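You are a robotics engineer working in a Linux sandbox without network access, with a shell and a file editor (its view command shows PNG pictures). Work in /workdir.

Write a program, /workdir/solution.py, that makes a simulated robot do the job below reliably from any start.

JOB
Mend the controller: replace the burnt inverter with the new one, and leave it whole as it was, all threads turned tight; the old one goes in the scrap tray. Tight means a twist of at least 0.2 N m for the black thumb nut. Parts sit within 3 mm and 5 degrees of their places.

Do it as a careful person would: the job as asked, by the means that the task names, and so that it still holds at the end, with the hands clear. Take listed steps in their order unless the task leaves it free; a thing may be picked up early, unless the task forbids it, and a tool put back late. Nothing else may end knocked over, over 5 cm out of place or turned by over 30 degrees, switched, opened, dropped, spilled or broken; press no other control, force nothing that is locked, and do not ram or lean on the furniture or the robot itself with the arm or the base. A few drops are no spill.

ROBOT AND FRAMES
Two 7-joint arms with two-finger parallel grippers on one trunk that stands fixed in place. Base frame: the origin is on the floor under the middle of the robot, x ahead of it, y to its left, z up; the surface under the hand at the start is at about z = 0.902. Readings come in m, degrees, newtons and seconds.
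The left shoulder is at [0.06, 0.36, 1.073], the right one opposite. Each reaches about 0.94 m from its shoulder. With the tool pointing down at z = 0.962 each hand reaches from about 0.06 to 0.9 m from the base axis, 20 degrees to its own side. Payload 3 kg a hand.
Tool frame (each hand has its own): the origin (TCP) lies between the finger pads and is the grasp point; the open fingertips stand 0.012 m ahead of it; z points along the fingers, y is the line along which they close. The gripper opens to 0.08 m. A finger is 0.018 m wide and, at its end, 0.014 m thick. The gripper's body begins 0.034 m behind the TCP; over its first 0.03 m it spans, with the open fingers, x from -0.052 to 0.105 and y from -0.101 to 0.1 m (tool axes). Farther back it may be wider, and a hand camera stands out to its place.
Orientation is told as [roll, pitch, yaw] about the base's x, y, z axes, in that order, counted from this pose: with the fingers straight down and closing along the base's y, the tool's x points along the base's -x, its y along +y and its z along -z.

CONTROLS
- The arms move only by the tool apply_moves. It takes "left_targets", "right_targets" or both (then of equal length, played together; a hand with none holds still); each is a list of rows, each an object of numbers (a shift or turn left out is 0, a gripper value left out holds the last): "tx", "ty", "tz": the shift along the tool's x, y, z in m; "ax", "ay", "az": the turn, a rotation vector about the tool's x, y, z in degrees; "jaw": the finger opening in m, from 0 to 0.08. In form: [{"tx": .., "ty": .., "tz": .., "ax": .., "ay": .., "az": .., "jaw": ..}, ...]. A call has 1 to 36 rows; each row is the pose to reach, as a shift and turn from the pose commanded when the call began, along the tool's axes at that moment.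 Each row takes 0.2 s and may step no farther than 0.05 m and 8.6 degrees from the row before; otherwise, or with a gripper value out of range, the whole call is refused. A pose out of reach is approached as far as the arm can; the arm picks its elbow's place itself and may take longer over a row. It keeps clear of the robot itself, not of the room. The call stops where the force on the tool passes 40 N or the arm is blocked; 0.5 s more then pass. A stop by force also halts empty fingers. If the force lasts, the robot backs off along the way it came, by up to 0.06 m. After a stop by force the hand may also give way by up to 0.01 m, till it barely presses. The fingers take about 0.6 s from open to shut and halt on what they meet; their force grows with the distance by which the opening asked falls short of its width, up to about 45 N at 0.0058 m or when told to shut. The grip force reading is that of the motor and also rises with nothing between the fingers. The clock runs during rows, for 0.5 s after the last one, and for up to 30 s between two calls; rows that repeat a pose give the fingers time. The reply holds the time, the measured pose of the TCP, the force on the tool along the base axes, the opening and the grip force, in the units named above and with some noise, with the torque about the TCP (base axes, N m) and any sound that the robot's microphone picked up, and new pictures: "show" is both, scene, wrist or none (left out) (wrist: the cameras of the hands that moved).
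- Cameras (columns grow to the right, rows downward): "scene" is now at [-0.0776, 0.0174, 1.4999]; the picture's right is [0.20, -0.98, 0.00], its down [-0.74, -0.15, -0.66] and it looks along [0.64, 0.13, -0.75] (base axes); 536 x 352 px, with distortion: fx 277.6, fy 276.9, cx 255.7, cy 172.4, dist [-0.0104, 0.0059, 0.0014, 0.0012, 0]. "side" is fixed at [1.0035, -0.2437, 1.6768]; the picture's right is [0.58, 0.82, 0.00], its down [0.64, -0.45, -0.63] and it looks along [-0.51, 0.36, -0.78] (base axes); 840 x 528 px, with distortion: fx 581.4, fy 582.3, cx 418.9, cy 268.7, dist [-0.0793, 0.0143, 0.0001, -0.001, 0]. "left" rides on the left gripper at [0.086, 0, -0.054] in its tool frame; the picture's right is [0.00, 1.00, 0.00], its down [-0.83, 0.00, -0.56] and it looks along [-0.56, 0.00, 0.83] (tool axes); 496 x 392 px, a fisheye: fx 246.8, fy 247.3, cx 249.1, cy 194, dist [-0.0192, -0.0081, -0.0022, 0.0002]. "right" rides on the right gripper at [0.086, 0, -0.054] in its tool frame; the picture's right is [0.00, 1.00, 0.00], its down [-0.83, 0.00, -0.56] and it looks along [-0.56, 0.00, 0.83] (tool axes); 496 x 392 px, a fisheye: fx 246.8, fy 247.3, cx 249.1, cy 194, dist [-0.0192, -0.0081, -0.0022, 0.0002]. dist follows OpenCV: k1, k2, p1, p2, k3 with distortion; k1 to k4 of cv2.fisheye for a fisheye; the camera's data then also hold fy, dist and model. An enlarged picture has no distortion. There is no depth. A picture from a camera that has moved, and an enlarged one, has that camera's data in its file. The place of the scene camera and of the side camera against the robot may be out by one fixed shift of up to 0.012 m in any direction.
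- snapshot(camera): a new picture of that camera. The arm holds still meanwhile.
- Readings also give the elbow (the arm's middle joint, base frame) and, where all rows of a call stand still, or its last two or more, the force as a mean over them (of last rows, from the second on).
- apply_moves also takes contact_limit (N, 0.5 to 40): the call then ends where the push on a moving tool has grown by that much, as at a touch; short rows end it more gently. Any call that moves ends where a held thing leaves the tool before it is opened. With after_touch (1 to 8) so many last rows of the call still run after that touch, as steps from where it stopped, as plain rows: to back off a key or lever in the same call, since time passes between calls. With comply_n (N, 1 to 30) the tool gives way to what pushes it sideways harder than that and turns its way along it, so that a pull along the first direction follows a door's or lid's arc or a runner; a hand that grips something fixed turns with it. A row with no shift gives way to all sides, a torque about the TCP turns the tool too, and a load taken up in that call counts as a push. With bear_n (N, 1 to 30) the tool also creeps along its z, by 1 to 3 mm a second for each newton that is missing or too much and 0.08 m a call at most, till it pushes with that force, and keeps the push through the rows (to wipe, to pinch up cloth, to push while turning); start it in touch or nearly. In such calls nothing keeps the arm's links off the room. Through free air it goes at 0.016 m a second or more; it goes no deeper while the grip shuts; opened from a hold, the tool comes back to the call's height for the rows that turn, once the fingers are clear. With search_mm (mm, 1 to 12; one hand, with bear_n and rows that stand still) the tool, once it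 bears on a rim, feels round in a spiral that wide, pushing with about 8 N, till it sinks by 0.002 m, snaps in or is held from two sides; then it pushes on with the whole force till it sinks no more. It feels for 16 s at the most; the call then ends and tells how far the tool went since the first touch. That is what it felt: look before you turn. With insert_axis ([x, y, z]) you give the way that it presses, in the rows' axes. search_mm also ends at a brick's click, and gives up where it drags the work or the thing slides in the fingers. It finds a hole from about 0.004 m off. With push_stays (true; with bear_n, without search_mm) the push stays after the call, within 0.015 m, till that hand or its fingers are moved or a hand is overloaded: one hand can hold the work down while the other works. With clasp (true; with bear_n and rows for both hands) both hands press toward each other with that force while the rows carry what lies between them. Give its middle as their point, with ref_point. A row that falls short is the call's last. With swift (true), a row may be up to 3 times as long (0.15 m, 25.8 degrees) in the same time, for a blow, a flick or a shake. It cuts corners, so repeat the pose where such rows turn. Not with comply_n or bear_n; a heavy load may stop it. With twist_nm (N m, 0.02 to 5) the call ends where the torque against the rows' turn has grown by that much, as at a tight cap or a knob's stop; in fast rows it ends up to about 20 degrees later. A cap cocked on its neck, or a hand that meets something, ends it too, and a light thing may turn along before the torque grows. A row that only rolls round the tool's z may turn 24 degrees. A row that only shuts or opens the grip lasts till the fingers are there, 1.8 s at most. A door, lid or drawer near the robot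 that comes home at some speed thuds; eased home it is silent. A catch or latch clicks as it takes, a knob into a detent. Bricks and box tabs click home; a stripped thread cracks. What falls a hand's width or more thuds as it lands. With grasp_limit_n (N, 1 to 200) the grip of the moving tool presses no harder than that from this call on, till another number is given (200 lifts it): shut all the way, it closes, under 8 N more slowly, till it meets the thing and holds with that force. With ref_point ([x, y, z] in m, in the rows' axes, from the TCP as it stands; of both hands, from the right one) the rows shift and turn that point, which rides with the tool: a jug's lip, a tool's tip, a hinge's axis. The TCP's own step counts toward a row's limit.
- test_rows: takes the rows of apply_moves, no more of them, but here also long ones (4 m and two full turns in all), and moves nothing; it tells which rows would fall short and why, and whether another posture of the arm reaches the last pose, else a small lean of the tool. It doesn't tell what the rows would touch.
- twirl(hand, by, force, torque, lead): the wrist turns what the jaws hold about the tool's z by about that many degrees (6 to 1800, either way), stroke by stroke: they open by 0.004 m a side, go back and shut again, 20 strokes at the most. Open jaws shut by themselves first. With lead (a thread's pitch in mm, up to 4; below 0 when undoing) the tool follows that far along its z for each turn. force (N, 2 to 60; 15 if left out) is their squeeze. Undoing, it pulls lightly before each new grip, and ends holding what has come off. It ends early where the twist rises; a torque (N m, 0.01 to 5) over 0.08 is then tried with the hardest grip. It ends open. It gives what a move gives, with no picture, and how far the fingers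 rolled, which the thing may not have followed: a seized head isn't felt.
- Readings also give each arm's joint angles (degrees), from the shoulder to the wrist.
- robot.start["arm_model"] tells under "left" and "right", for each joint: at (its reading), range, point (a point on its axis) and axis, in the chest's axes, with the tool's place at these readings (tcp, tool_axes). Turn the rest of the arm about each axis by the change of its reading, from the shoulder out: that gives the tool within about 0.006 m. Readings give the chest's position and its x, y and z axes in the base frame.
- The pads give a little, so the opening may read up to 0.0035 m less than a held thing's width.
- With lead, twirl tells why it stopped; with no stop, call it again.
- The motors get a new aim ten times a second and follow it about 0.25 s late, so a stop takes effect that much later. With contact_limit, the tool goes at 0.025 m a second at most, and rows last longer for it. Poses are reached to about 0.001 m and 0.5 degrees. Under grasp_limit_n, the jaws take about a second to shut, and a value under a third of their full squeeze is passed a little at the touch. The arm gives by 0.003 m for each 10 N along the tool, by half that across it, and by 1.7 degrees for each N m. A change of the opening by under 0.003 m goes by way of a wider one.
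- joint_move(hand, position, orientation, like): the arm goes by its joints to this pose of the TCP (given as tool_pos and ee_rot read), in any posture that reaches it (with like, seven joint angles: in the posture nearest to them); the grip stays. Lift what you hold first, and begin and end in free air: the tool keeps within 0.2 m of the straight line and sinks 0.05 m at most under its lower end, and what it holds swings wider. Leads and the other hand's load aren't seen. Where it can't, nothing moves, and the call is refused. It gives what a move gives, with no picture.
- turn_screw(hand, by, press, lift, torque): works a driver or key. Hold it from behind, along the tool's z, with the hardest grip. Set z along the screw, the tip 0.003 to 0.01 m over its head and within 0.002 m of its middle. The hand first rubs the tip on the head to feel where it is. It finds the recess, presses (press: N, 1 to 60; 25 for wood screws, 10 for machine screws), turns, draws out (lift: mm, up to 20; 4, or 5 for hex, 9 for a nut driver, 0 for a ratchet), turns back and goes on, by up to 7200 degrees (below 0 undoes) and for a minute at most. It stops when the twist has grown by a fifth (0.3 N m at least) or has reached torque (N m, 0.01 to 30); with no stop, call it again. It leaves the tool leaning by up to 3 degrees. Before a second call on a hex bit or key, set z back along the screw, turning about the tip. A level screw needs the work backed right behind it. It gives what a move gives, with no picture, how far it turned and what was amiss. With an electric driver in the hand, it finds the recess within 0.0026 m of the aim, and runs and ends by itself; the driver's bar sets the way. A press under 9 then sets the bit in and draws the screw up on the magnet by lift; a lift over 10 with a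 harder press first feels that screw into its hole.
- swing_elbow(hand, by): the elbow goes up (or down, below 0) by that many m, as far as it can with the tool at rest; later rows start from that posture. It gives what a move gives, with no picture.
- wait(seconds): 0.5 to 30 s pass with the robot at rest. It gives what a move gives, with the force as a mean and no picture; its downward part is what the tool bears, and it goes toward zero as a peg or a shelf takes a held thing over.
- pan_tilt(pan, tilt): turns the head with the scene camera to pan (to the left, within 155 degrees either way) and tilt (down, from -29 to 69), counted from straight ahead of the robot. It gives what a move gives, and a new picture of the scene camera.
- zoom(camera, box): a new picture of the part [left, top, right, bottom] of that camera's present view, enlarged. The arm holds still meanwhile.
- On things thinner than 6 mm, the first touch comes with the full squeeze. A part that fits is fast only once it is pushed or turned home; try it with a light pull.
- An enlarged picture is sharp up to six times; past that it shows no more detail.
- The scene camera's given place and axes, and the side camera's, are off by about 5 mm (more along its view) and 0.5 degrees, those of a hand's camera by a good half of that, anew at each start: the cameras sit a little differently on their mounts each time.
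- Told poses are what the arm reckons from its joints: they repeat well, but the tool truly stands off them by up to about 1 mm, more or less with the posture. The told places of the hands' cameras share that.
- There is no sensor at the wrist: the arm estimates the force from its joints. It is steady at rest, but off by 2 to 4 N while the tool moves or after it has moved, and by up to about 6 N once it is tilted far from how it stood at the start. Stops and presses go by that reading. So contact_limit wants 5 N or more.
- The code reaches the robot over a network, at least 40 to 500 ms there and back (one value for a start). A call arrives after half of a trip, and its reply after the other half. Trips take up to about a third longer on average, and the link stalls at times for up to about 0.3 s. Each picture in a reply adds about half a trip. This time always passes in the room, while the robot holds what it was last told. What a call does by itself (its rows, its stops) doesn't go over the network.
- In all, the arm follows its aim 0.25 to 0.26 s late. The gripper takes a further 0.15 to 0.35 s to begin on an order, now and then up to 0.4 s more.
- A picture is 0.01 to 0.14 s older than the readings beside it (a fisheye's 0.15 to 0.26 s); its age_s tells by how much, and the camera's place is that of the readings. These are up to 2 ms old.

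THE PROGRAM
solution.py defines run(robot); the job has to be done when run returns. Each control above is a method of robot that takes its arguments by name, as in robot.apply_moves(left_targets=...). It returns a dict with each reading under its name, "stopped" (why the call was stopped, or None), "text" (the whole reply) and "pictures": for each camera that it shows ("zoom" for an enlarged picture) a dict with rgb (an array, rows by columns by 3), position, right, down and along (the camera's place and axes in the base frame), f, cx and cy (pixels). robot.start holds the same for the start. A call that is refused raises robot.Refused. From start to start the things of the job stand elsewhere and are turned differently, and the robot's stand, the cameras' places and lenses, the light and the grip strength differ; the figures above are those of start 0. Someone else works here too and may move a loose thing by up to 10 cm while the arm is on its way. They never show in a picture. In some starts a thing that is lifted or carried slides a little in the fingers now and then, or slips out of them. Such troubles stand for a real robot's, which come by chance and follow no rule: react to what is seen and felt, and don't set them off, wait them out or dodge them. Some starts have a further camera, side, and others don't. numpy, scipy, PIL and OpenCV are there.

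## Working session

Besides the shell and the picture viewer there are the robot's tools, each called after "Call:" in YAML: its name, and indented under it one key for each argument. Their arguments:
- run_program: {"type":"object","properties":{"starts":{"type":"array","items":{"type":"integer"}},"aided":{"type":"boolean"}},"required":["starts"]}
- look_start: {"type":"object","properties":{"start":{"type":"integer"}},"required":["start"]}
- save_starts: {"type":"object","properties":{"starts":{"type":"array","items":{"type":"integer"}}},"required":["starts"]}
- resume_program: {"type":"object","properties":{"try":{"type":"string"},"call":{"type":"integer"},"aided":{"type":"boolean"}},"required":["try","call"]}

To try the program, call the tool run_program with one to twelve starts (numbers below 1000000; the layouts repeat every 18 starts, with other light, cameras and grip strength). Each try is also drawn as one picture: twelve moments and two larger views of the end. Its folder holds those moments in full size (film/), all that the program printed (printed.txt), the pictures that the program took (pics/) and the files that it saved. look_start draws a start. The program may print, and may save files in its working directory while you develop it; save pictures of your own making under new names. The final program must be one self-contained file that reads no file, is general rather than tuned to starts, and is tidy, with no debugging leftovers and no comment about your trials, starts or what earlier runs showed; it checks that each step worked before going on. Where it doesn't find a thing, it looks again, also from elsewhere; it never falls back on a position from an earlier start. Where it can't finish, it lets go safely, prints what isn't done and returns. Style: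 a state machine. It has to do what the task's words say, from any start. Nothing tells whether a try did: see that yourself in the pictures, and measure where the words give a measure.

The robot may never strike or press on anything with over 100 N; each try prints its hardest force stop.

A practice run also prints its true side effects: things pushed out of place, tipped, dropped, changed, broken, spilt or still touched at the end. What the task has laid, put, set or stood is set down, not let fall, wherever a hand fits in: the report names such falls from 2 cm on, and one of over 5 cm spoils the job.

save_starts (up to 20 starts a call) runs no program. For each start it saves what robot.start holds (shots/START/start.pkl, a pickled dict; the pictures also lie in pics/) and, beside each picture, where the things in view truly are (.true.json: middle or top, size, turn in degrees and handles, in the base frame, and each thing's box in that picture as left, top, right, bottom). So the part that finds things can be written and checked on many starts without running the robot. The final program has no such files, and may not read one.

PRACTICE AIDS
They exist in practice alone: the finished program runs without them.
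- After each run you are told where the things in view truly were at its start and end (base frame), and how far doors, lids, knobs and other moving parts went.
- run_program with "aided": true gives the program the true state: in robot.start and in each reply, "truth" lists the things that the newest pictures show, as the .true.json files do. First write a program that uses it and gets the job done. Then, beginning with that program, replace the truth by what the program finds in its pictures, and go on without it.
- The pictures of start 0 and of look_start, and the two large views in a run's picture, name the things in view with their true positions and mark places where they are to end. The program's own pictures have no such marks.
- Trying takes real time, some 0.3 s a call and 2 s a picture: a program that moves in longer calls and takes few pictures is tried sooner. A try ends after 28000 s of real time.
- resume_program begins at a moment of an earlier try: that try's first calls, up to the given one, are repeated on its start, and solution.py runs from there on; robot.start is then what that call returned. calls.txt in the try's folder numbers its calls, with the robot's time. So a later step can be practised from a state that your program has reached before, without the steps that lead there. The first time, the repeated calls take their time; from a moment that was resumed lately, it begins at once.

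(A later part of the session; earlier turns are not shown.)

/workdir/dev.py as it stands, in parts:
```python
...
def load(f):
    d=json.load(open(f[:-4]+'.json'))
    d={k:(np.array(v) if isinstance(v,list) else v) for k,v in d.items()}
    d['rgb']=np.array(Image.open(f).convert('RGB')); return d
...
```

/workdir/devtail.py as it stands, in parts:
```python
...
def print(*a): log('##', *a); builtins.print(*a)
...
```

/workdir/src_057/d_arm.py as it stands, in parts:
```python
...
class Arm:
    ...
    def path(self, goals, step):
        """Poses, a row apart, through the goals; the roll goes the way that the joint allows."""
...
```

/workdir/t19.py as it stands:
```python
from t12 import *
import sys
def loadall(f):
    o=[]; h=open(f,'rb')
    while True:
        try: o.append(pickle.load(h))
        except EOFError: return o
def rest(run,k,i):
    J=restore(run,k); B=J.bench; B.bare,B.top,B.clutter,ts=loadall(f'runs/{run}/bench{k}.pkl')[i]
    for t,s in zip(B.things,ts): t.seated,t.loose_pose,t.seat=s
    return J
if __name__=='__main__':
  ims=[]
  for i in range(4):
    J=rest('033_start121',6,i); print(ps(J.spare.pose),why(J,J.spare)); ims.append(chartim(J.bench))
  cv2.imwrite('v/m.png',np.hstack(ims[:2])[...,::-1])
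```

```bash
cd /workdir && cat src/d_arm.py src/c2_bench.py
```

```text
# ---------------------------------------------------------------- the arms

FULL_GRIP = 200
PLAY = 13 * MM      # the fingers come and go this much wider than the thing
STILL = np.zeros(6)


def row(step, **jaw):
    return dict(zip(("tx", "ty", "tz", "ax", "ay", "az"), map(float, step)), **jaw)


def rolls(start, end):
    """Angles, a row apart, for a roll about the tool's axis."""
    return np.linspace(start, end, int(np.ceil(abs(end - start) / 24)) + 1)[1:]


class Link:
    """The robot, with its latest readings."""

    def __init__(self, robot):
        self.robot, self.readings = robot, dict(robot.start)

    def call(self, control, **arguments):
        try:
            reply = getattr(self.robot, control)(**arguments)
        except self.robot.Refused as refusal:
            raise Trouble(f"{control} was refused: {refusal}") from refusal
        self.readings.update(reply)
        return reply


class Arm:
    UPPER, FORE = 0.327, 0.393      # from the elbow to the shoulder and to the wrist
    CRANK = np.radians(12)          # the forearm's axis passes outside the elbow
    STRETCH = 0.705        # shoulder to wrist, with the elbow still a little bent
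    WRIST_BACK = 0.207     # the wrist lies this far behind the TCP ...
    WRIST_ASIDE = 0.088    # ... and this far off the tool's axis
    GAP = 0.19             # the least distance between the two arms' skeletons
    ROLL = 150             # usable roll to each side of the last joint's middle
    GIVE = np.array([0.15, 0.15, 0.3]) * MM      # for each newton, along the tool's axes

    def __init__(self, link, name, bench):
        self.link, self.name, self.bench = link, name, bench
        self.side = 1 if name == "left" else -1
        model, picture = link.readings["arm_model"][name], link.readings["pictures"][name]
        self.shoulder = np.add(link.readings["chest position"], model["point"][0])
        self.roll_middle = np.mean(model["range"][6])
        self.parking = tool_pose((0.48, self.side * 0.36, Bench.HEIGHT + 0.32), -45 * self.side)
        self.lens = View(picture, inverse(self.pose) @ camera_frame(picture))
        self.mount, self.mount_match, self.mat = self.lens.frame, 0.0, None
        self.load = self.load_pose = self.load_width = None

    # readings

    def read(self, what):
        return np.array(self.link.readings[f"{self.name}_{what}"], float)

    @property
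    def pose(self):
        turn = Rotation.from_euler("xyz", self.read("ee_rot"), degrees=True)
        return pose(self.read("tool_pos"), turn.as_rotvec(degrees=True)) @ FINGERS_DOWN

    @property
    def width(self):
        return float(self.read("width"))

    def solids(self, tool):
        """The hand and its load with the tool at a pose."""
        load = [(self.load.kind, tool @ self.load_pose)] if self.load else []
        return [(hand_shape(round(self.width / MM)), tool), *load]

    def force(self):
        """The mean force at rest."""
        self.link.call("wait", seconds=0.8)
        return self.read("wrist_force")

    def twist(self, roll, sink=0.0):
        """Rolls the tool a little and reads the torque about the vertical."""
        self.play([row((0, 0, sink, 0, 0, roll))])
        return self.read("moment")[2]

    # reach

    def hub(self, tool):
        """From the shoulder to where the wrist joins the tool's axis."""
        return tool[:3, 3] - self.WRIST_BACK * tool[:3, 2] - self.shoulder

    def stretch(self, tool):
        hub = self.hub(tool)
        along = hub @ tool[:3, 2]
        return np.hypot(length(hub - along * tool[:3, 2]) - self.WRIST_ASIDE, along)

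    def forearm(self, tool):
        """Where the forearm ends and where it points, with the elbow up."""
        hub, axis = self.hub(tool), tool[:3, 2]
        way = unit(hub * (1, 1, 0)) - 0.2 * UP
        for _ in range(2):
            wrist = hub - self.WRIST_ASIDE * unit(way - (way @ axis) * axis)
            span, line = length(wrist), unit(wrist)
            cosine = (span ** 2 + self.FORE ** 2 - self.UPPER ** 2) / (2 * span * self.FORE)
            bend = self.CRANK + np.arccos(min(1, cosine))
            way = np.cos(bend) * line - np.sin(bend) * unit(UP - line[2] * line)
        return self.shoulder + wrist, way

    def skeleton(self, tool):
        """Points along the middle of the forearm and the wrist."""
        (wrist, way), hub = self.forearm(tool), self.shoulder + self.hub(tool)
        return np.vstack([np.linspace(wrist - self.FORE * way, wrist, 9), np.linspace(wrist, hub, 3),
                          np.linspace(hub - 0.04 * tool[:3, 2], hub + 0.06 * tool[:3, 2], 3)])

    def gap_to(self, other, tool):
        return distance.cdist(self.skeleton(tool), other.skeleton(other.pose)).min()

    def has_room(self, tool, opening, obstacles, beside=()):
        """Whether the hand and the forearm clear the bench, the obstacles, and the other hand's solids."""
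        hand, (wrist, way) = hand_shape(round(opening / MM)), self.forearm(tool)
        inward, forearm = self.side * unit(np.cross(tool[:3, 2], way)), pose(wrist)
        forearm[:3, :3] = np.column_stack([way, np.cross(inward, way), inward])
        return (all(shape.bottom(frame) >= Bench.HEIGHT + gap / 3 and shape.clears(frame, obstacles, gap)
                    for shape, frame, gap in ((hand, tool, 3 * MM), (FOREARM, forearm, 12 * MM)))
                and (not beside or hand.clears(tool, skins(beside), 12 * MM)))

    def roll(self, tool):
        """The tool's roll from the middle of its range, counted like a yaw."""
        return wrap(heading(-self.forearm(tool)[1] @ tool[:3, :3]) - self.side * self.roll_middle)

    def middle_yaw(self, at):
        return heading(at - self.shoulder) + self.side * self.roll_middle

    def viewpoint(self, centre, radius):
        """The easiest pose that has a ball straight ahead of the fingers."""
        tools = [tool_pose(centre, yaw, lean) @ pose((0, 0, -0.11 - radius))
                 for lean in both_ways(0, 15, 30, 45) for yaw in range(0, 360, 30)]
        return min(tools, key=self.strain)

    def raised(self, tool, hang=0.0, solids=()):
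        """The pose straight above, where the hand and a load hanging so far under the TCP are free."""
        hang = max(hang, hand_shape(80).hang(tool))
        return shifted(tool, UP * max(0.0, self.bench.free_air(solids) + hang - tool[2, 3]))

    def strain(self, tool, hang=0.0, solids=()):
        """How awkward a pose is, together with the lift from it; infinite if it is out of reach."""
        lean = np.degrees(np.arccos(np.clip(-tool[2, 2], -1, 1)))
        if lean > 65 or not 0.33 < (stretch := self.stretch(self.raised(tool, hang, solids))) < self.STRETCH:
            return np.inf
        roll, straight = abs(self.roll(tool)), self.forearm(tool)[1] @ tool[:3, 2]
        if roll > self.ROLL or straight > 0.93:
            return np.inf
        return lean / 40 + 15 * max(0.0, stretch - 0.65) + 0.6 * (roll / self.ROLL) ** 4 + 2 * max(0.0, straight - 0.7)

    # moves

    def play(self, rows, **options):
        """Plays rows and tells whether they ended at a touch."""
        stopped = self.link.call("apply_moves", **{f"{self.name}_targets": rows}, **options)["stopped"]
        if self.load and self.width < self.load_width - 6 * MM:
            name, self.load = self.load.name, None
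            raise Trouble(f"the {name} slipped out of the fingers")
        if stopped and "contact_limit" not in options:
            raise Trouble(stopped)
        return bool(stopped)

    def jaws(self, width, force=FULL_GRIP):
        self.play([row(STILL, jaw=float(min(width, 0.08)))], grasp_limit_n=force)

    def path(self, goals, step):
        """Poses, a row apart, through the goals; the roll goes the way that the joint allows."""
        start = self.pose
        roll = self.side * (self.read("joint angles")[6] - self.roll_middle)
        for goal in goals:
            (tilt0, yaw0), (tilt1, yaw1) = (tilt_and_yaw(end @ FINGERS_DOWN) for end in (start, goal))
            sweep = self.roll(goal) - roll + heading(self.hub(goal)) - heading(self.hub(start))
            sweep += wrap(yaw1 - yaw0 - sweep)
            if abs(wrap(sweep)) < 20 and apart(start, goal) < 0.03:
                sweep = wrap(sweep)
            else:
                roll = self.roll(goal)
            shift = goal[:3, 3] - start[:3, 3]
            count = int(max(length(shift) / step, np.hypot(sweep, length(tilt1 - tilt0)) / 6.5)) + 1
            for part in np.arange(1, count + 1) / count:
                yield (pose(start[:3, 3] + part * shift, tilt0 + part * (tilt1 - tilt0))
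                       @ tool_pose((0, 0, 0), yaw0 + part * sweep))
            start = goal

    def move(self, *goals, step=0.03, touch=None):
        """Moves through the goals. With touch (N), tells whether the tool met something."""
        options = {"contact_limit": touch} if touch else {}
        todo = [*self.path(goals, step), goals[-1], goals[-1]]
        while todo:
            origin, rows = inverse(self.pose), []
            while todo and len(rows) < 36 and angle_between(self.pose, todo[0]) < 175:
                change = origin @ todo.pop(0)
                rows.append(row([*change[:3, 3], *turn_of(change)]))
            if self.play(rows, **options):
                return True
        return False

    def settle(self, goal, within=0.4 * MM):
        for _ in range(3):
            if length((self.pose - goal)[:3, 3]) > within or angle_between(self.pose, goal) > 0.5:
                self.move(goal)

    def hang(self, tool):
        return tool[2, 3] - self.load.kind.bottom(tool @ self.load_pose) if self.load else 0.0

    def rise(self):
        goal = self.raised(self.pose, self.hang(self.pose))
        if goal[2, 3] - self.pose[2, 3] > 3 * MM:
            self.move(goal, step=0.012)

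    def travel(self, tool):
        """Goes through the free air to the pose above this one."""
        self.rise()
        self.lift_elbow()
        goal = self.raised(tool, self.hang(tool))
        way = [self.raised(between, self.hang(between)) for between in self.path([goal], 0.028)]
        self.move(*way)
        if length((self.pose - goal)[:3, 3]) > 6 * MM or angle_between(self.pose, goal) > 4:
            raise Trouble(f"the {self.name} arm falls short of its goal")

    def lower(self, *goals):
        if self.move(*goals, step=5 * MM, touch=7):
            raise Trouble(f"the {self.name} hand met something on its way down")

    def push_down(self, goal, within, newtons):
        """Pushes the load down to nearly a goal, rubbing it in a small circle where it catches."""
        for radius in (0.7 * MM, 1.3 * MM, None):
            self.move(shifted(goal, -UP * (2 * MM + newtons * self.GIVE[2])), step=1.5 * MM, touch=newtons)
            height = self.pose[2, 3] - goal[2, 3]
            if height < within or not radius:
                return height < within
            circle = around(shifted(goal, UP * (height - 1.5 * MM)), radius)
            self.move(*circle, *circle[1::-1], step=0.5 * MM)

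    def press(self, newtons, unloaded):
        """Bears straight down on what the fingers hold; gives the shift that this took."""
        total = np.zeros(3)
        for _ in range(3):
            missing = newtons * UP - (self.force() - unloaded)
            if length(missing) < 3.5 or length(total) > 10 * MM:
                break
            shift = -self.GIVE * (missing @ self.pose[:3, :3])
            self.play([row([*shift * part, 0, 0, 0]) for part in (0.33, 0.67, 1)])
            total += self.pose[:3, :3] @ shift
        return total

    def ease_off(self, shift):
        self.play([row([*-shift @ self.pose[:3, :3] * part, 0, 0, 0]) for part in (0.5, 1)])

    def seize(self, thing, grip):
        self.jaws(0)
        if abs(self.width + MM - grip.width) > 3 * MM:
            raise Trouble(f"the fingers did not close on the {thing.name}")
        self.load, self.load_pose, self.load_width = thing, inverse(grip.frame), self.width
        thing.unseat()
        thing.forget()

    def let_go(self, jostle=False):
        """Opens in two stages, so that the load settles between the fingers, and draws them out.

        Jostled between the fingers, a load drops off a ledge that it has caught on.
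        """
        if self.load:
            self.load.pose, self.load = self.pose @ self.load_pose, None
        width = self.width
        self.jaws(width + (4 if jostle else 3.3) * MM)
        if jostle:
            self.play([row((0, 5 * MM * np.sin(phase), 0, 0, 0, 0)) for phase in np.linspace(0, 2 * np.pi, 25)])
        self.jaws(width + PLAY)
        back = self.pose @ pose((0, 0, -20 * MM))
        self.move(back, self.raised(back), step=0.012)

    def lift_elbow(self):
        """Long rolls make the elbow sink to the side; the plans count on it being up."""
        sideways = unit(np.cross(self.forearm(self.pose)[0] - self.shoulder, UP))
        if abs((self.read("elbow") - self.shoulder) @ sideways) > 0.06:
            with contextlib.suppress(Trouble):
                self.link.call("swing_elbow", hand=self.name, by=0.2)

    def park(self):
        """Goes out of the other arm's way."""
        if apart(self.pose, self.parking) > 0.01:
            self.rise()
            self.move(self.parking, step=0.045)

    # the hand's camera

    def snapshot(self):
        picture = self.link.call("snapshot", camera=self.name)["pictures"][self.name]
        return View(picture, self.pose @ self.mount, self.solids(self.pose), self.mat)

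    def enlarged(self, centre, radius):
        """An enlarged picture of a ball given in tool axes, or None if it is out of the picture."""
        pixel, size = self.lens.project(centre), self.lens.size
        if not self.lens.shows(centre):
            return None
        half = np.clip(self.lens.focal[0] * radius / length(centre - self.lens.eye), 35, 150)
        pixel = np.clip(pixel, half, size - half)
        box = [int(side) for side in (*pixel - half, *pixel + half)]
        return self.link.call("zoom", camera=self.name, box=box)["pictures"]["zoom"]

    def zoom(self, centre, radius, blockers):
        """A list with an enlarged view of a ball, empty if that is out of the picture."""
        picture = self.enlarged(place(inverse(self.pose), centre), radius)
        blockers = self.solids(self.pose) + blockers
        return [View(picture, self.pose @ self.mount, blockers, self.mat)] if picture else []

    def calibrate(self):
        """Finds how the camera sits on the hand from where it sees the open fingertips."""
        if self.mount_match > 0.65:
            return
        tips = [np.array([0, side * (self.width / 2 + 7 * MM), 0]) for side in (1, -1)]
        views = [View(self.enlarged(tip, 20 * MM), self.lens.frame) for tip in tips]
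        error, match = fit_edges(finger_shape(self.width), np.eye(4), views, (2.8, 2.8, 2.8, 0.12, 0.12, 0.12))
        if match > self.mount_match:
            self.mount, self.mount_match = inverse(error) @ self.lens.frame, match

    def measure_load(self, least_likeness):
        """Finds how the load sits in the fingers now; tells whether it was seen that well."""
        kind = self.load.kind
        picture = self.enlarged(np.array([max(0.0, kind.radius - 0.05), 0, 9 * MM]), kind.radius + 8 * MM)
        views = [View(picture, self.mount, self.solids(np.eye(4))[:1], self.mat)]
        swing, sight = np.degrees(MM / kind.radius), unit((self.load_pose - self.mount)[:3, 3])
        end_on = abs(sight @ self.load_pose[:3, 2]) > 0.96       # seen so, a small swing cannot be measured
        spread = (2, 0.4, 2, 0.5, 0.3 if end_on else 1.5 * swing, 8 if kind is NUT else 0.5)
        small = [(0, 0, 0), (0, 5, 0), (4, 2, 0), (-4, 2, 0)] + ([] if end_on else [(0, 2, 5), (0, 2, -5)])
        large = itertools.product(both_ways(0, 5, 10), (0, 5, 10, 15), both_ways(0, 7))
        frame, alike = self.load_pose, 0.0
        for slides in (small, large):
            guesses = [pose((x * MM, 0, z * MM), (0, turn * swing, 0)) @ self.load_pose for x, z, turn in slides]
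            if alike < PLAIN and (fit := best_fit(kind, guesses, views, spread))[1] > 1.15 * alike:
                frame, alike = fit
        if alike >= least_likeness:
            self.load_pose = frame
        return alike >= least_likeness


# ---------------------------------------------------------------- the bench

class Thing:
    """A thing lies loose or sits in a seat of its carrier. While held or lost, it has no known pose."""

    def __init__(self, name, kind, carrier=None, seat=None):
        self.name, self.kind, self.carrier, self.seat = name, kind, carrier, seat
        self.seated, self.loose_pose, self.last_poses = seat is not None, None, []

    @property
    def known(self):
        return self.carrier.known if self.seated else self.loose_pose is not None

    @property
    def home(self):
        return self.carrier.pose @ self.seat

    @property
    def pose(self):
        if not self.known:
            raise Trouble(f"the {self.name} is not to be seen")
        return self.home if self.seated else self.loose_pose

    @pose.setter
    def pose(self, frame):
        if self.seated:
            self.carrier.pose = frame @ inverse(self.seat)
        else:
            self.loose_pose = frame

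    def forget(self):
        if self.known:
            self.last_poses = [self.pose]
            (self.carrier if self.seated else self).loose_pose = None

    @property
    def at(self):
        return self.pose[:3, 3]

    @property
    def upright(self):
        return self.pose[2, 2] > 0.7

    @property
    def rests(self):
        return self.kind.rests[:1] if self.seated else self.kind.rests

    def resting(self, rest, on, yaw):
        return level(on, yaw) @ self.seat if self.seated else self.kind.resting(rest, on, yaw)

    def unseat(self):
        self.loose_pose, self.seated = self.pose, False


class Bench:
    """What is known of the bench: where the things are, where it is bare, and other clutter."""

    HEIGHT = 0.902
    CELL = 5 * MM

    def __init__(self, things):
        self.things = things
        x, y = np.mgrid[0.35:1.1:self.CELL, -0.6:0.6:self.CELL]
        self.grid = np.dstack([x, y, np.full_like(x, self.HEIGHT)])
        self.bare = self.top = np.zeros(x.shape, bool)
        self.clutter, self.failed_grasps = np.zeros((0, 3)), []

    def solids(self, but=()):
        return [(thing.kind, thing.pose) for thing in self.things if thing.known and thing not in but]

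    def free_air(self, solids=()):
        """Hands and loads travel above this: clear of the studs, and of a cover that stands on its end."""
        tops = [frame[2, 3] + kind.hang(frame) for kind, frame in solids or self.solids() if kind is COVER]
        return max([self.HEIGHT + STUD_TOP * MM, *tops]) + 14 * MM

    def look_up(self, layer, points):
        cells = np.rint((points - self.grid[0, 0])[..., :2] / self.CELL).astype(int)
        return layer[tuple(np.moveaxis(np.clip(cells, 0, np.subtract(layer.shape, 1)), -1, 0))]

    def mat_colour(self, view):
        """The commonest colour of the surface under a camera."""
        under = self.grid[length((self.grid - view.eye - view.frame[:3, 2] * 0.4)[..., :2]) < 0.2]
        colours = sample(view.rgb, view.project(under[view.shows(under, 5 * MM)]))
        tint = np.log(colours[:, 2] + 4) - np.log(colours[:, 0] + 4)
        low, high = np.percentile(tint, (45, 75))
        return np.median(colours[(tint >= low) & (tint <= high)], axis=0)

    def chart(self, views):
        """Maps the bare mat. Clutter is what stands on the bench, before no mat, and is no known thing."""
        shown = [view.shows(self.grid, 4 * MM) for view in views]
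        mats = [seen & (sample(cv2.erode(view.colours["mat"], np.ones((3, 3))), view.project(self.grid)) > 0.5)
                for view, seen in zip(views, shown)]
        patches, _ = ndimage.label(ndimage.binary_opening(np.any(mats, axis=0), iterations=2))
        top = np.zeros(patches.shape, np.uint8)
        if patches.any():
            largest = np.argwhere(patches == np.bincount(patches[patches > 0]).argmax())
            cv2.fillConvexPoly(top, cv2.convexHull(np.int32(largest[:, ::-1])), 1)
        self.top = top > 0
        self.bare = self.top & (ndimage.uniform_filter(np.float32(np.any(mats, axis=0)), 3) > 0.7)
        odd = []
        for view, seen, mat in zip(views, shown, mats):
            cells = seen & ~mat & ndimage.binary_erosion(self.top, iterations=3)
            for kind, frame in self.solids():
                cells[cells] = ~kind.hides(frame, view.eye, self.grid[cells], 10 * MM)
            odd.append(ndimage.binary_opening(cells, np.ones((2, 2))))
        points = np.array([self.grid + UP * rise for rise in np.arange(5, 90, 10) * MM])
        behind = [view.eye + (points - view.eye) * (view.eye[2] - self.HEIGHT) / (view.eye - points)[..., 2:]
                  for view in views]
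        empty, votes, sights = (np.sum([self.look_up(*pair) for pair in zip(layers, behind)], axis=0)
                                for layers in (mats, odd, shown))
        lumps, _ = ndimage.label(self.top & (empty == 0) & (votes > np.maximum(sights / 2, 1)), np.ones((3, 3, 3)))
        self.clutter = points[(lumps > 0) & np.isin(lumps, lumps[:2])]

    def relief(self, but=()):
        """The grid's points, raised onto the known things."""
        points = self.grid.copy()
        for kind, frame in self.solids(but):
            skin = place(frame, kind.skin)
            cells = self.look_up(np.arange(self.top.size).reshape(self.top.shape), skin)
            np.maximum.at(points.reshape(-1, 3)[:, 2], cells, skin[:, 2])
        return points

    def sightings(self, thing, views, count):
        """The likeliest points for a thing to lie on, judged by patches of its colour and size."""
        ground = self.relief(but=[thing])
        points = ground + thing.resting(np.eye(4), 0 * UP, 0)[:3, 3] * 0.7
        size = 0.45 * thing.kind.radius / self.CELL
        votes, sights = 0, 0
        for view in views:
            seen = view.shows(points, 4 * MM) & self.top
            for kind, frame in self.solids(but=[thing]):
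                seen[seen] = ~kind.hides(frame, view.eye, points[seen], 0)
            votes, sights = votes + seen * view.coloured(thing.kind.colour, points), sights + seen
        share = votes / np.maximum(sights, 2)
        merit = ndimage.gaussian_filter(share, size) - ndimage.gaussian_filter(share, 2.5 * size)
        peaks = (merit == ndimage.maximum_filter(merit, int(2 * size) + 3)) & (merit > 0.03) & self.top
        return ground[peaks][np.argsort(-merit[peaks])[:count]]

    def admits(self, thing, frame):
        """Whether a thing could be at a pose without being inside another."""
        core = place(frame, 0.7 * thing.kind.skin)
        return all(np.mean(kind.distance(other, core) < 0) < 0.25 for kind, other in self.solids(but=[thing]))

    def failures_near(self, tool):
        """How often a grasp like this one has failed; one with the hand half turned counts half."""
        return sum(weight for failed in self.failed_grasps for weight, like in ((1, failed), (0.5, failed @ HALF_TURN))
                   if apart(tool, like) < 20 * MM and angle_between(tool, like) < 20)

    def obstacles(self, but=()):
        return np.vstack([self.clutter, skins(self.solids(but))])

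    def free_places(self, thing, rests, arms, near, shun=(), spacing=0.0):
        """Yields, spot by spot and the best first, the poses in which a thing could be set down."""
        free = self.bare & (self.relief(but=[thing])[..., 2] <= self.HEIGHT)
        room, inland = (ndimage.distance_transform_edt(np.pad(layer, 1))[1:-1, 1:-1] * self.CELL
                        for layer in (free, self.top))
        away = np.min([np.ones(room.shape)] + [length((self.grid - point)[..., :2]) for point in shun], axis=0)
        reach = np.min([length((self.grid - arm.shoulder)[..., :2]) for arm in arms], axis=0)
        wants = ((8, 0.055 - room), (4, 0.09 - inland), (5, 0.09 + thing.kind.radius - away), (5, reach - 0.66))
        cost = length((self.grid - near)[..., :2]) + sum(weight * np.maximum(0, lack) for weight, lack in wants)
        usable = ((reach < 0.8) & (room > 12 * MM + abs(thing.kind.corners).max(axis=0).min()))[::2, ::2]
        turns = [thing.kind.resting(rest, 0 * UP, yaw) for rest in rests for yaw in range(0, 360, 30)]
        outlines = np.array([place(turn, thing.kind.skin[::3]) for turn in turns])
        offered = np.zeros((0, 3))
        for margin, berth in np.array([(22, 50), (12, 55), (12, 0)]) * MM:
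            space = np.minimum(room, away - berth)
            for spot in self.grid[::2, ::2][usable][np.argsort(cost[::2, ::2][usable])]:
                gaps = self.look_up(space, outlines + spot).min(axis=1)
                if gaps.max() >= margin and (length(offered - spot) >= spacing).all():
                    offered = np.vstack([offered, spot])
                    yield [shifted(turn, spot) for turn, gap in zip(turns, gaps) if gap >= margin]
```

```bash
cd /workdir && awk 'NR>=160 && NR<=192' runs/057_start339/calls.txt | cut -c1-220; python3 - <<'E'
import json,glob,os
for f in sorted(glob.glob('runs/057_start339/pics/*.json')):
    n=int(os.path.basename(f)[:3])
    if 180<=n<=260:
        d=json.load(open(f)); print(os.path.basename(f), {k:(d[k] if not isinstance(d[k],list) else [round(x,3) for x in d[k]]) for k in d if k in('position','along','time_s','t')})
E
cat runs/057_start339/pics/181_zoom.json; ls runs/057_start339/film
```

```text
160 477.9 s apply_moves
161 478.3 s zoom
162 480.5 s apply_moves
163 480.9 s zoom
164 488.0 s apply_moves
165 493.2 s apply_moves
166 493.7 s zoom
167 495.9 s apply_moves
168 496.4 s zoom
169 499.1 s apply_moves
170 500.6 s apply_moves
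171 504.2 s apply_moves
172 505.7 s apply_moves
173 507.3 s apply_moves
174 508.8 s apply_moves
175 510.9 s apply_moves
176 513.8 s apply_moves
177 516.9 s apply_moves
178 518.5 s apply_moves
179 519.8 s apply_moves
180 521.7 s apply_moves
181 524.4 s apply_moves
182 526.2 s apply_moves
183 527.9 s swing_elbow
184 531.8 s apply_moves
185 532.3 s snapshot
186 534.8 s apply_moves
187 538.7 s apply_moves
188 539.2 s snapshot
189 542.4 s apply_moves
190 542.8 s snapshot
191 545.9 s apply_moves
192 546.4 s snapshot
181_zoom.json {'position': [0.611, -0.039, 1.058], 'along': [0.464, 0.324, -0.825]}
183_zoom.json {'position': [0.626, -0.055, 1.066], 'along': [0.365, 0.432, -0.825]}
188_zoom.json {'position': [0.495, -0.043, 1.082], 'along': [0.485, 0.28, -0.828]}
196_zoom.json {'position': [0.566, -0.02, 1.1], 'along': [0.419, 0.357, -0.835]}
198_zoom.json {'position': [0.505, -0.056, 1.079], 'along': [0.418, 0.361, -0.834]}
201_zoom.json {'position': [0.662, 0.05, 1.097], 'along': [-0.331, 0.455, -0.827]}
204_zoom.json {'position': [0.697, -0.01, 1.077], 'along': [-0.331, 0.455, -0.827]}
222_left.json {'position': [0.799, 0.267, 1.277], 'along': [-0.188, -0.275, -0.943]}
225_right.json {'position': [0.799, -0.268, 1.276], 'along': [-0.19, 0.272, -0.943]}
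227_left.json {'position': [0.546, 0.335, 1.291], 'along': [0.072, -0.403, -0.912]}
229_right.json {'position': [0.547, -0.336, 1.29], 'along': [0.073, 0.398, -0.914]}
233_zoom.json {'position': [0.638, 0.074, 1.224], 'along': [0.281, -0.482, -0.83]}
235_zoom.json {'position': [0.603, 0.135, 1.203], 'along': [0.286, -0.487, -0.825]}
237_zoom.json {'position': [0.639, 0.075, 1.224], 'along': [0.279, -0.488, -0.827]}
239_zoom.json {'position': [0.603, 0.136, 1.204], 'along': [0.281, -0.49, -0.825]}
241_zoom.json {'position': [0.639, 0.074, 1.201], 'along': [0.284, -0.486, -0.826]}
243_zoom.json {'position': [0.603, 0.135, 1.182], 'along': [0.284, -0.486, -0.826]}
245_zoom.json {'position': [0.68, 0.015, 1.109], 'along': [0.655, -0.377, -0.655]}
247_zoom.json {'position': [0.68, 0.085, 1.088], 'along': [0.66, -0.374, -0.652]}
249_zoom.json {'position': [0.582, 0.264, 1.108], 'along': [0.281, -0.49, -0.825]}
252_zoom.json {'position': [0.547, 0.325, 1.088], 'along': [0.282, -0.483, -0.829]}
254_zoom.json {'position': [0.569, 0.016, 1.109], 'along': [-0.0, -0.567, -0.824]}
256_zoom.json {'position': [0.571, 0.086, 1.088], 'along': [0.001, -0.559, -0.829]}
259_zoom.json {'position': [0.667, -0.119, 1.188], 'along': [0.279, 0.487, -0.828]}
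{"position": [0.6107, -0.0387, 1.0581], "right": [-0.5831, 0.8124, -0.0086], "down": [0.667, 0.4847, 0.5659], "along": [0.4638, 0.3241, -0.8245], "f": 260.8, "cx": 103.9, "cy": 139.3, "age_s": 0.216}00_0s.png
01_38s.png
02_94s.png
03_138s.png
04_221s.png
05_277s.png
06_394s.png
07_496s.png
08_687s.png
09_944s.png
10_1050s.png
11_1200s.png
```

```bash
cd /workdir && cat build.sh && cat t20.py && ls shots | tr '\n' ' ' && ls *.py | tr '\n' ' '
```

```text
#!/bin/bash
# build.sh [final] [extra files]
cd /workdir
if [ "$1" = final ]; then cat src/*.py > solution.py; else cat src/*.py devtail.py "$@" > solution.py; fi
python -c "import ast;ast.parse(open('solution.py').read())" && wc -l solution.py
from t19 import *
cv2.setNumThreads(1)
def opened(r):
    J=restore(r,2); p,d=J.plan_take(J.cover,J.arms,(),J.work_spots())
    sh=J.work_spots()+list(place(p.goal, [(x, 0, 0) for x in both_ways(0, 0.055)]))
    for n in J.nuts:
        a=J.handiest(n.at); q=Planner(J.bench,n,[]).aside([Plan(0,a,NUT.grips[0],n.pose)],NUT.rests[:1],n.at+.15*(a.shoulder-n.at),sh); n.seated=False; n.pose=q.goal
    p2,d=J.plan_take(J.cover,J.arms,(),J.work_spots()); J.cover.seated=False; J.cover.pose=p2.goal
    K=restore(r,5); s=min(SOCKETS,key=lambda s:apart(J.base.pose@s,K.base.pose@K.burnt.seat))
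    J.burnt.seat=J.spare.seat=s; J.sound.seat=SOCKETS[s is SOCKETS[0]]; J.burnt.seated=J.sound.seated=True
    return J
def one(r):
    J=opened(r); o=[]
    pl=J.plan_pull(J.bench,J.burnt); o.append('PULLFAIL' if not pl else 'pull %s %.0f help %.0f'%(pl[0].name[0],np.degrees(np.arcsin(pl[1].frame[2,0])),np.degrees(np.arcsin(pl[2][2,0]))))
    J.burnt.seated=False
    o.append(chain2(J,J.spare,lambda:[J.spare.home])); J.spare.seated=True
    o.append(chain2(J,J.cover,lambda:[J.cover.home])); J.cover.seated=True
    for t in J.nuts: o.append(chain2(J,t,lambda:[t.home@level((0,0,0),y) for y in CORNERS])); t.seated=True
    return '%2d %s'%(int(r.split('start')[1])%18,' // '.join(o))
if __name__=='__main__':
  with Pool(2) as p:
    for l in p.imap(one,[RUNS[k] for k in sorted(RUNS)]): print(l.replace(' t0','').replace('  0s',''),flush=True)
0 1 10 11 12 13 14 15 16 17 2 3 4 5 6 7 8 9 brk.py cal0.py cal1.py cal2.py cal3.py cal4.py cal5.py col.py dat.py dev.py devtail.py e1.py e2.py e3.py e4.py e5.py ed.py final_037.py final_050.py final_057.py fv.py inj.py lib0.py lk.py mkres.py mock.py mont.py probe.py refit.py res.py res274.py res326.py reshead.py solution.py summ.py t1.py t10.py t11.py t12.py t13.py t14.py t15.py t16.py t17.py t18.py t19.py t2.py t20.py t21.py t22.py t23.py t24.py t25.py t26.py t27.py t28.py t29.py t3.py t30.py t31.py t32.py t33.py t34.py t35.py t36.py t37.py t38.py t39.py t4.py t40.py t5.py t6.py t7.py t8.py t9.py t_find.py top.py top0.py vis.py 
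```

```bash
cd /workdir && cat src/b2_parts.py && python3 mont.py m339.png 2 700 runs/057_start339/pics/229_right.png runs/057_start339/pics/227_left.png runs/057_start339/pics/225_right.png runs/057_start339/pics/000_side.png
```

```text
# ---------------------------------------------------------------- the parts and the hand

# A part that rights itself may be let go askew of its resting pose.
# In a blind grip the part hides its seat from the camera, so it can only be set down on the bench.
Grip = collections.namedtuple("Grip", "frame width cost askew blind", defaults=(0.0, np.eye(4), False))
CORNERS, FLATS = range(0, 360, 30), range(15, 360, 30)      # of a thumb nut
UPRIGHT, UPSIDE_DOWN = [(0, 0, 0)], [(180, 0, 0)]
ON_SIDE = [(0, 90, 0), (0, -90, 0), (90, 0, 0), (-90, 0, 0)]
ON_RIM = [90 * level((0, 0, 0), yaw)[:3, 0] for yaw in FLATS[::3]]


def grips(width, aim, backs, leans, yaws=(0, 180), roll=0, asides=(0,), cost=0.0, askew=0, blind=False):
    """Tool poses on a part that aim at a point of it from some way back and aside (mm)."""
    point = pose(np.multiply(aim, MM), (roll, 0, 0))
    return [Grip(point @ tool_pose((0, 0, 0), yaw, lean) @ pose((aside * MM, 0, -back * MM)), width * MM,
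                 cost + abs(lean) / 60 + abs(back - backs[0]) / 5,
                 pose(turn=askew * level((0, 0, 0), yaw)[:3, 1]), blind)
            for back, lean, yaw, aside in itertools.product(backs, leans, yaws, asides)]


def both_ways(*angles):
    return sorted({way * angle for angle in angles for way in (1, -1)}, key=abs)


class Kind(Shape):
    """A kind of thing: its shape, its telling colour, the ways it can lie and be gripped.

    Its flip, if it has one, turns it over so that it still looks much the same.
    """

    def __init__(self, colour, prisms, lines=(), spacing=2, rests=UPRIGHT, holds=(), likeness=0.25, flip=None):
        super().__init__(prisms, lines, spacing)
        self.colour, self.grips, self.likeness, self.flip = colour, holds, likeness, flip
        self.rests = [pose(turn=turn) for turn in rests]
        self.radius = length(self.corners).max()

    def resting(self, rest, on, yaw):
        return level(on + UP * self.hang(rest), yaw) @ rest


def module_kind(body, top):
    faces = [5.16 * fin + face for fin in np.arange(-2.5, 3) for face in (-0.77, 0.77)] + [-17.45, 17.45]
    lines = [np.array([(x, y, 3), (x, y, 18)]) * MM for x in (-8, 8) for y in faces]
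    lines += [np.array([(x, -17, 19.3), (x, 17, 19.3)]) * MM for x in (-8, 8)] + drawn(oblong(13, 34), 21)
    return Kind(body, [Prism(oblong(6.3, 28.1), -19.9, -12.2, "brown"),
                       Prism(oblong(4, 26), -21, -19.9, edges=False),
                       Prism(oblong(15.8, 37.5), -12.2, 1.5, body),
                       Prism(oblong(16, 37.6), 1.5, 20.9, top)], lines,
                rests=UPRIGHT + ON_SIDE + UPSIDE_DOWN,
                holds=grips(38, (0, 0, 11), (8, 12), range(-130, 131, 10))
                + grips(38, (0, 0, 3), (12, 15), both_ways(30, 40, 50, 60))
                + grips(38, (0, 0, -2), (12, 15), both_ways(120, 135, 150, 180), cost=1)
                + grips(16, (0, 0, 6), (14, 18), range(-135, 136, 15), yaws=(90, -90), cost=3)
                + grips(16, (0, 0, 6), (14, 18), both_ways(0, 15, 90), (90, -90), asides=(10, -10), cost=4)
                + [grip for back, lean in ((6, 90), (8, 75), (11, 60), (13.5, 45))
                   for grip in grips(42, (0, 0, 0), (back,), both_ways(lean, 180 - lean), roll=90, cost=10)])


def cover_grips(end):
    """Yields the grips that have the camera toward one end of the cover; those at its other end turn it over."""
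    yaws = (90 + 90 * end,)
    yield from grips(58, (0, 0, 21), (0,), both_ways(0, 7, 14), yaws)
    for x, lean in itertools.product((0, 35, -35), (0, 12, -12, 25)):
        yield from grips(58, (end * x, 0, 21), (0, 3), (lean,), yaws, cost=5, blind=lean - x > 15)
    for width, roll in ((58, 0), (54, 90), (58, 180), (54, 270)):
        yield from grips(width, (-end * 40, 0, 0), (30,), (35, 45, 55, 90), yaws, roll, cost=8, blind=True)


STUD_X, STUD_TOP, SOCKET_X = 60, 96, 20
SOCKETS = [pose(np.array([end * SOCKET_X, 0, 47]) * MM) for end in (1, -1)]
MODULE, BURNT = module_kind("green", None), module_kind("brown", "brown")
NUT = Kind("black", [Prism(disc(26, sides=12), -3, 7, "black", smooth=True),
                     Prism(disc(16), -7, -3, "black", smooth=True)],
           drawn(disc(8.7), 7) + drawn(disc(8.7), -7), spacing=1.2,
           rests=UPRIGHT + ON_RIM + UPSIDE_DOWN, flip=pose(UP * 4 * MM, (180, 0, 0)),
           holds=grips(25, (0, 0, 0), (8,), both_ways(0, 15, 30, 45), CORNERS)
           + grips(25, (0, 0, 2), (7,), both_ways(0, 25), FLATS, asides=(5, -5), cost=2)
           + grips(25, (0, 0, 2), (8,), (-40,), FLATS[::3], cost=2, askew=15)
           + grips(25, (0, 0, 2), (8,), (-90, 90, -65, 115), FLATS[::3], cost=1)
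           + grips(25, (0, 0, 2), (10,), (-90, 90, -65, 115, -115, 65), FLATS[::3], asides=(7, -7), cost=3)
           + grips(25, (0, 0, 1.4), (11,), (155,), FLATS[::3], askew=-15)
           + grips(25, (0, 0, 4), (11,), (180, 155, -155, 135, -135), CORNERS)
           + grips(14, (0, 0, 0), (8,), range(-165, 180, 30), roll=90, cost=4))
COVER = Kind("blue", [Prism(oblong(154, 58), -27, 27, "blue")],
             [line for x in range(-28, 29, 7) for line in drawn(oblong(2.4, 36, x), 27.2)]
             + drawn(disc(11, STUD_X), 27) + drawn(disc(11, -STUD_X), 27) + drawn(oblong(148, 52), -27),
             spacing=4, rests=UPRIGHT + ON_SIDE + UPSIDE_DOWN, flip=pose(turn=(180, 0, 0)),
             holds=[*cover_grips(1), *cover_grips(-1)])
STUD = Kind("black", [Prism(disc(6), -2, 0, edges=False)], drawn(disc(6, sides=32), 0))
BASE = Kind("green", [Prism(oblong(170, 84), 0, 24, edges=False), Prism(oblong(100, 48), 24, 25.6, "green")]
            + [prism for end in (1, -1) for prism in (
                Prism(oblong(16, 40, end * SOCKET_X), 25.6, 35),
                Prism(disc(10, end * 41), 25.6, 41, edges=False),
                Prism(disc(8, end * STUD_X), 24, STUD_TOP, edges=False))],
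            drawn(oblong(170, 84), 24)
            + [line for end in (1, -1) for line in drawn(disc(6, end * STUD_X), STUD_TOP)
               + drawn(oblong(8.6, 30.6, end * SOCKET_X), 35)], spacing=3,
            holds=[grip for end in (1, -1) for grip in grips(8, (end * STUD_X, 0, 70), (0,), (0,), CORNERS)])
TRAY = Kind("red", [Prism(oblong(120, 100), -17, -13, "red", edges=False)]
            + [Prism(wall, -13, 18, "red", edges=False) for end in (1, -1)
               for wall in (oblong(5, 110, x=end * 62.5), oblong(130, 5, y=end * 52.5))],
            drawn(oblong(130, 110), 18), spacing=4, likeness=0.15)
HOLDER = Kind("black", [Prism(oblong(60, 70), -7, 7, "black")], spacing=3)
FOREARM = Shape([Prism(oblong(320, 110, -105), -55, 130, edges=False)])


@functools.lru_cache(maxsize=None)
def hand_shape(opening):
    """The gripper with its camera, in tool axes, for an opening in whole millimetres."""
    blocks = [(oblong(38, 204), -50, -34), (oblong(56, 210), -108, -50), (oblong(28, 36, -41), -84, -46),
              (oblong(44, 44, 96), -90, -46), (oblong(70, 30, 60), -105, -75),
              (disc(92), -260, -108), (oblong(50, 56, 0, 68), -150, -108)]
    for side in (1, -1):
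        blocks += [(oblong(20, thick, 0, side * (opening / 2 + out)), low, high)
                   for thick, out, low, high in ((13, 6.5, -7, 11), (13, 13, -15, -7), (18, 20, -34, -15))]
    return Shape([Prism(*block, edges=False) for block in blocks])


def finger_shape(opening):
    """The edges of both fingertips that face the hand's camera."""
    lines = np.array([[(10.5, 8.1, -6.2), (10.4, 8.1, 7.0)], [(10.6, 12.8, -6.0), (10.6, 12.7, 7.2)],
                      [(9.8, 1.0, 9.0), (9.8, 12.5, 9.0)], [(9.9, 6.7, -6.7), (-7.2, 6.6, -6.8)],
                      [(-6.3, 1.0, -6.4), (-6.3, 6.0, -6.5)]]) * MM + (0, opening / 2, 0)
    return Shape(hand_shape(0).prisms[:1], [*lines, *lines * (1, -1, 1)], spacing=1)
```

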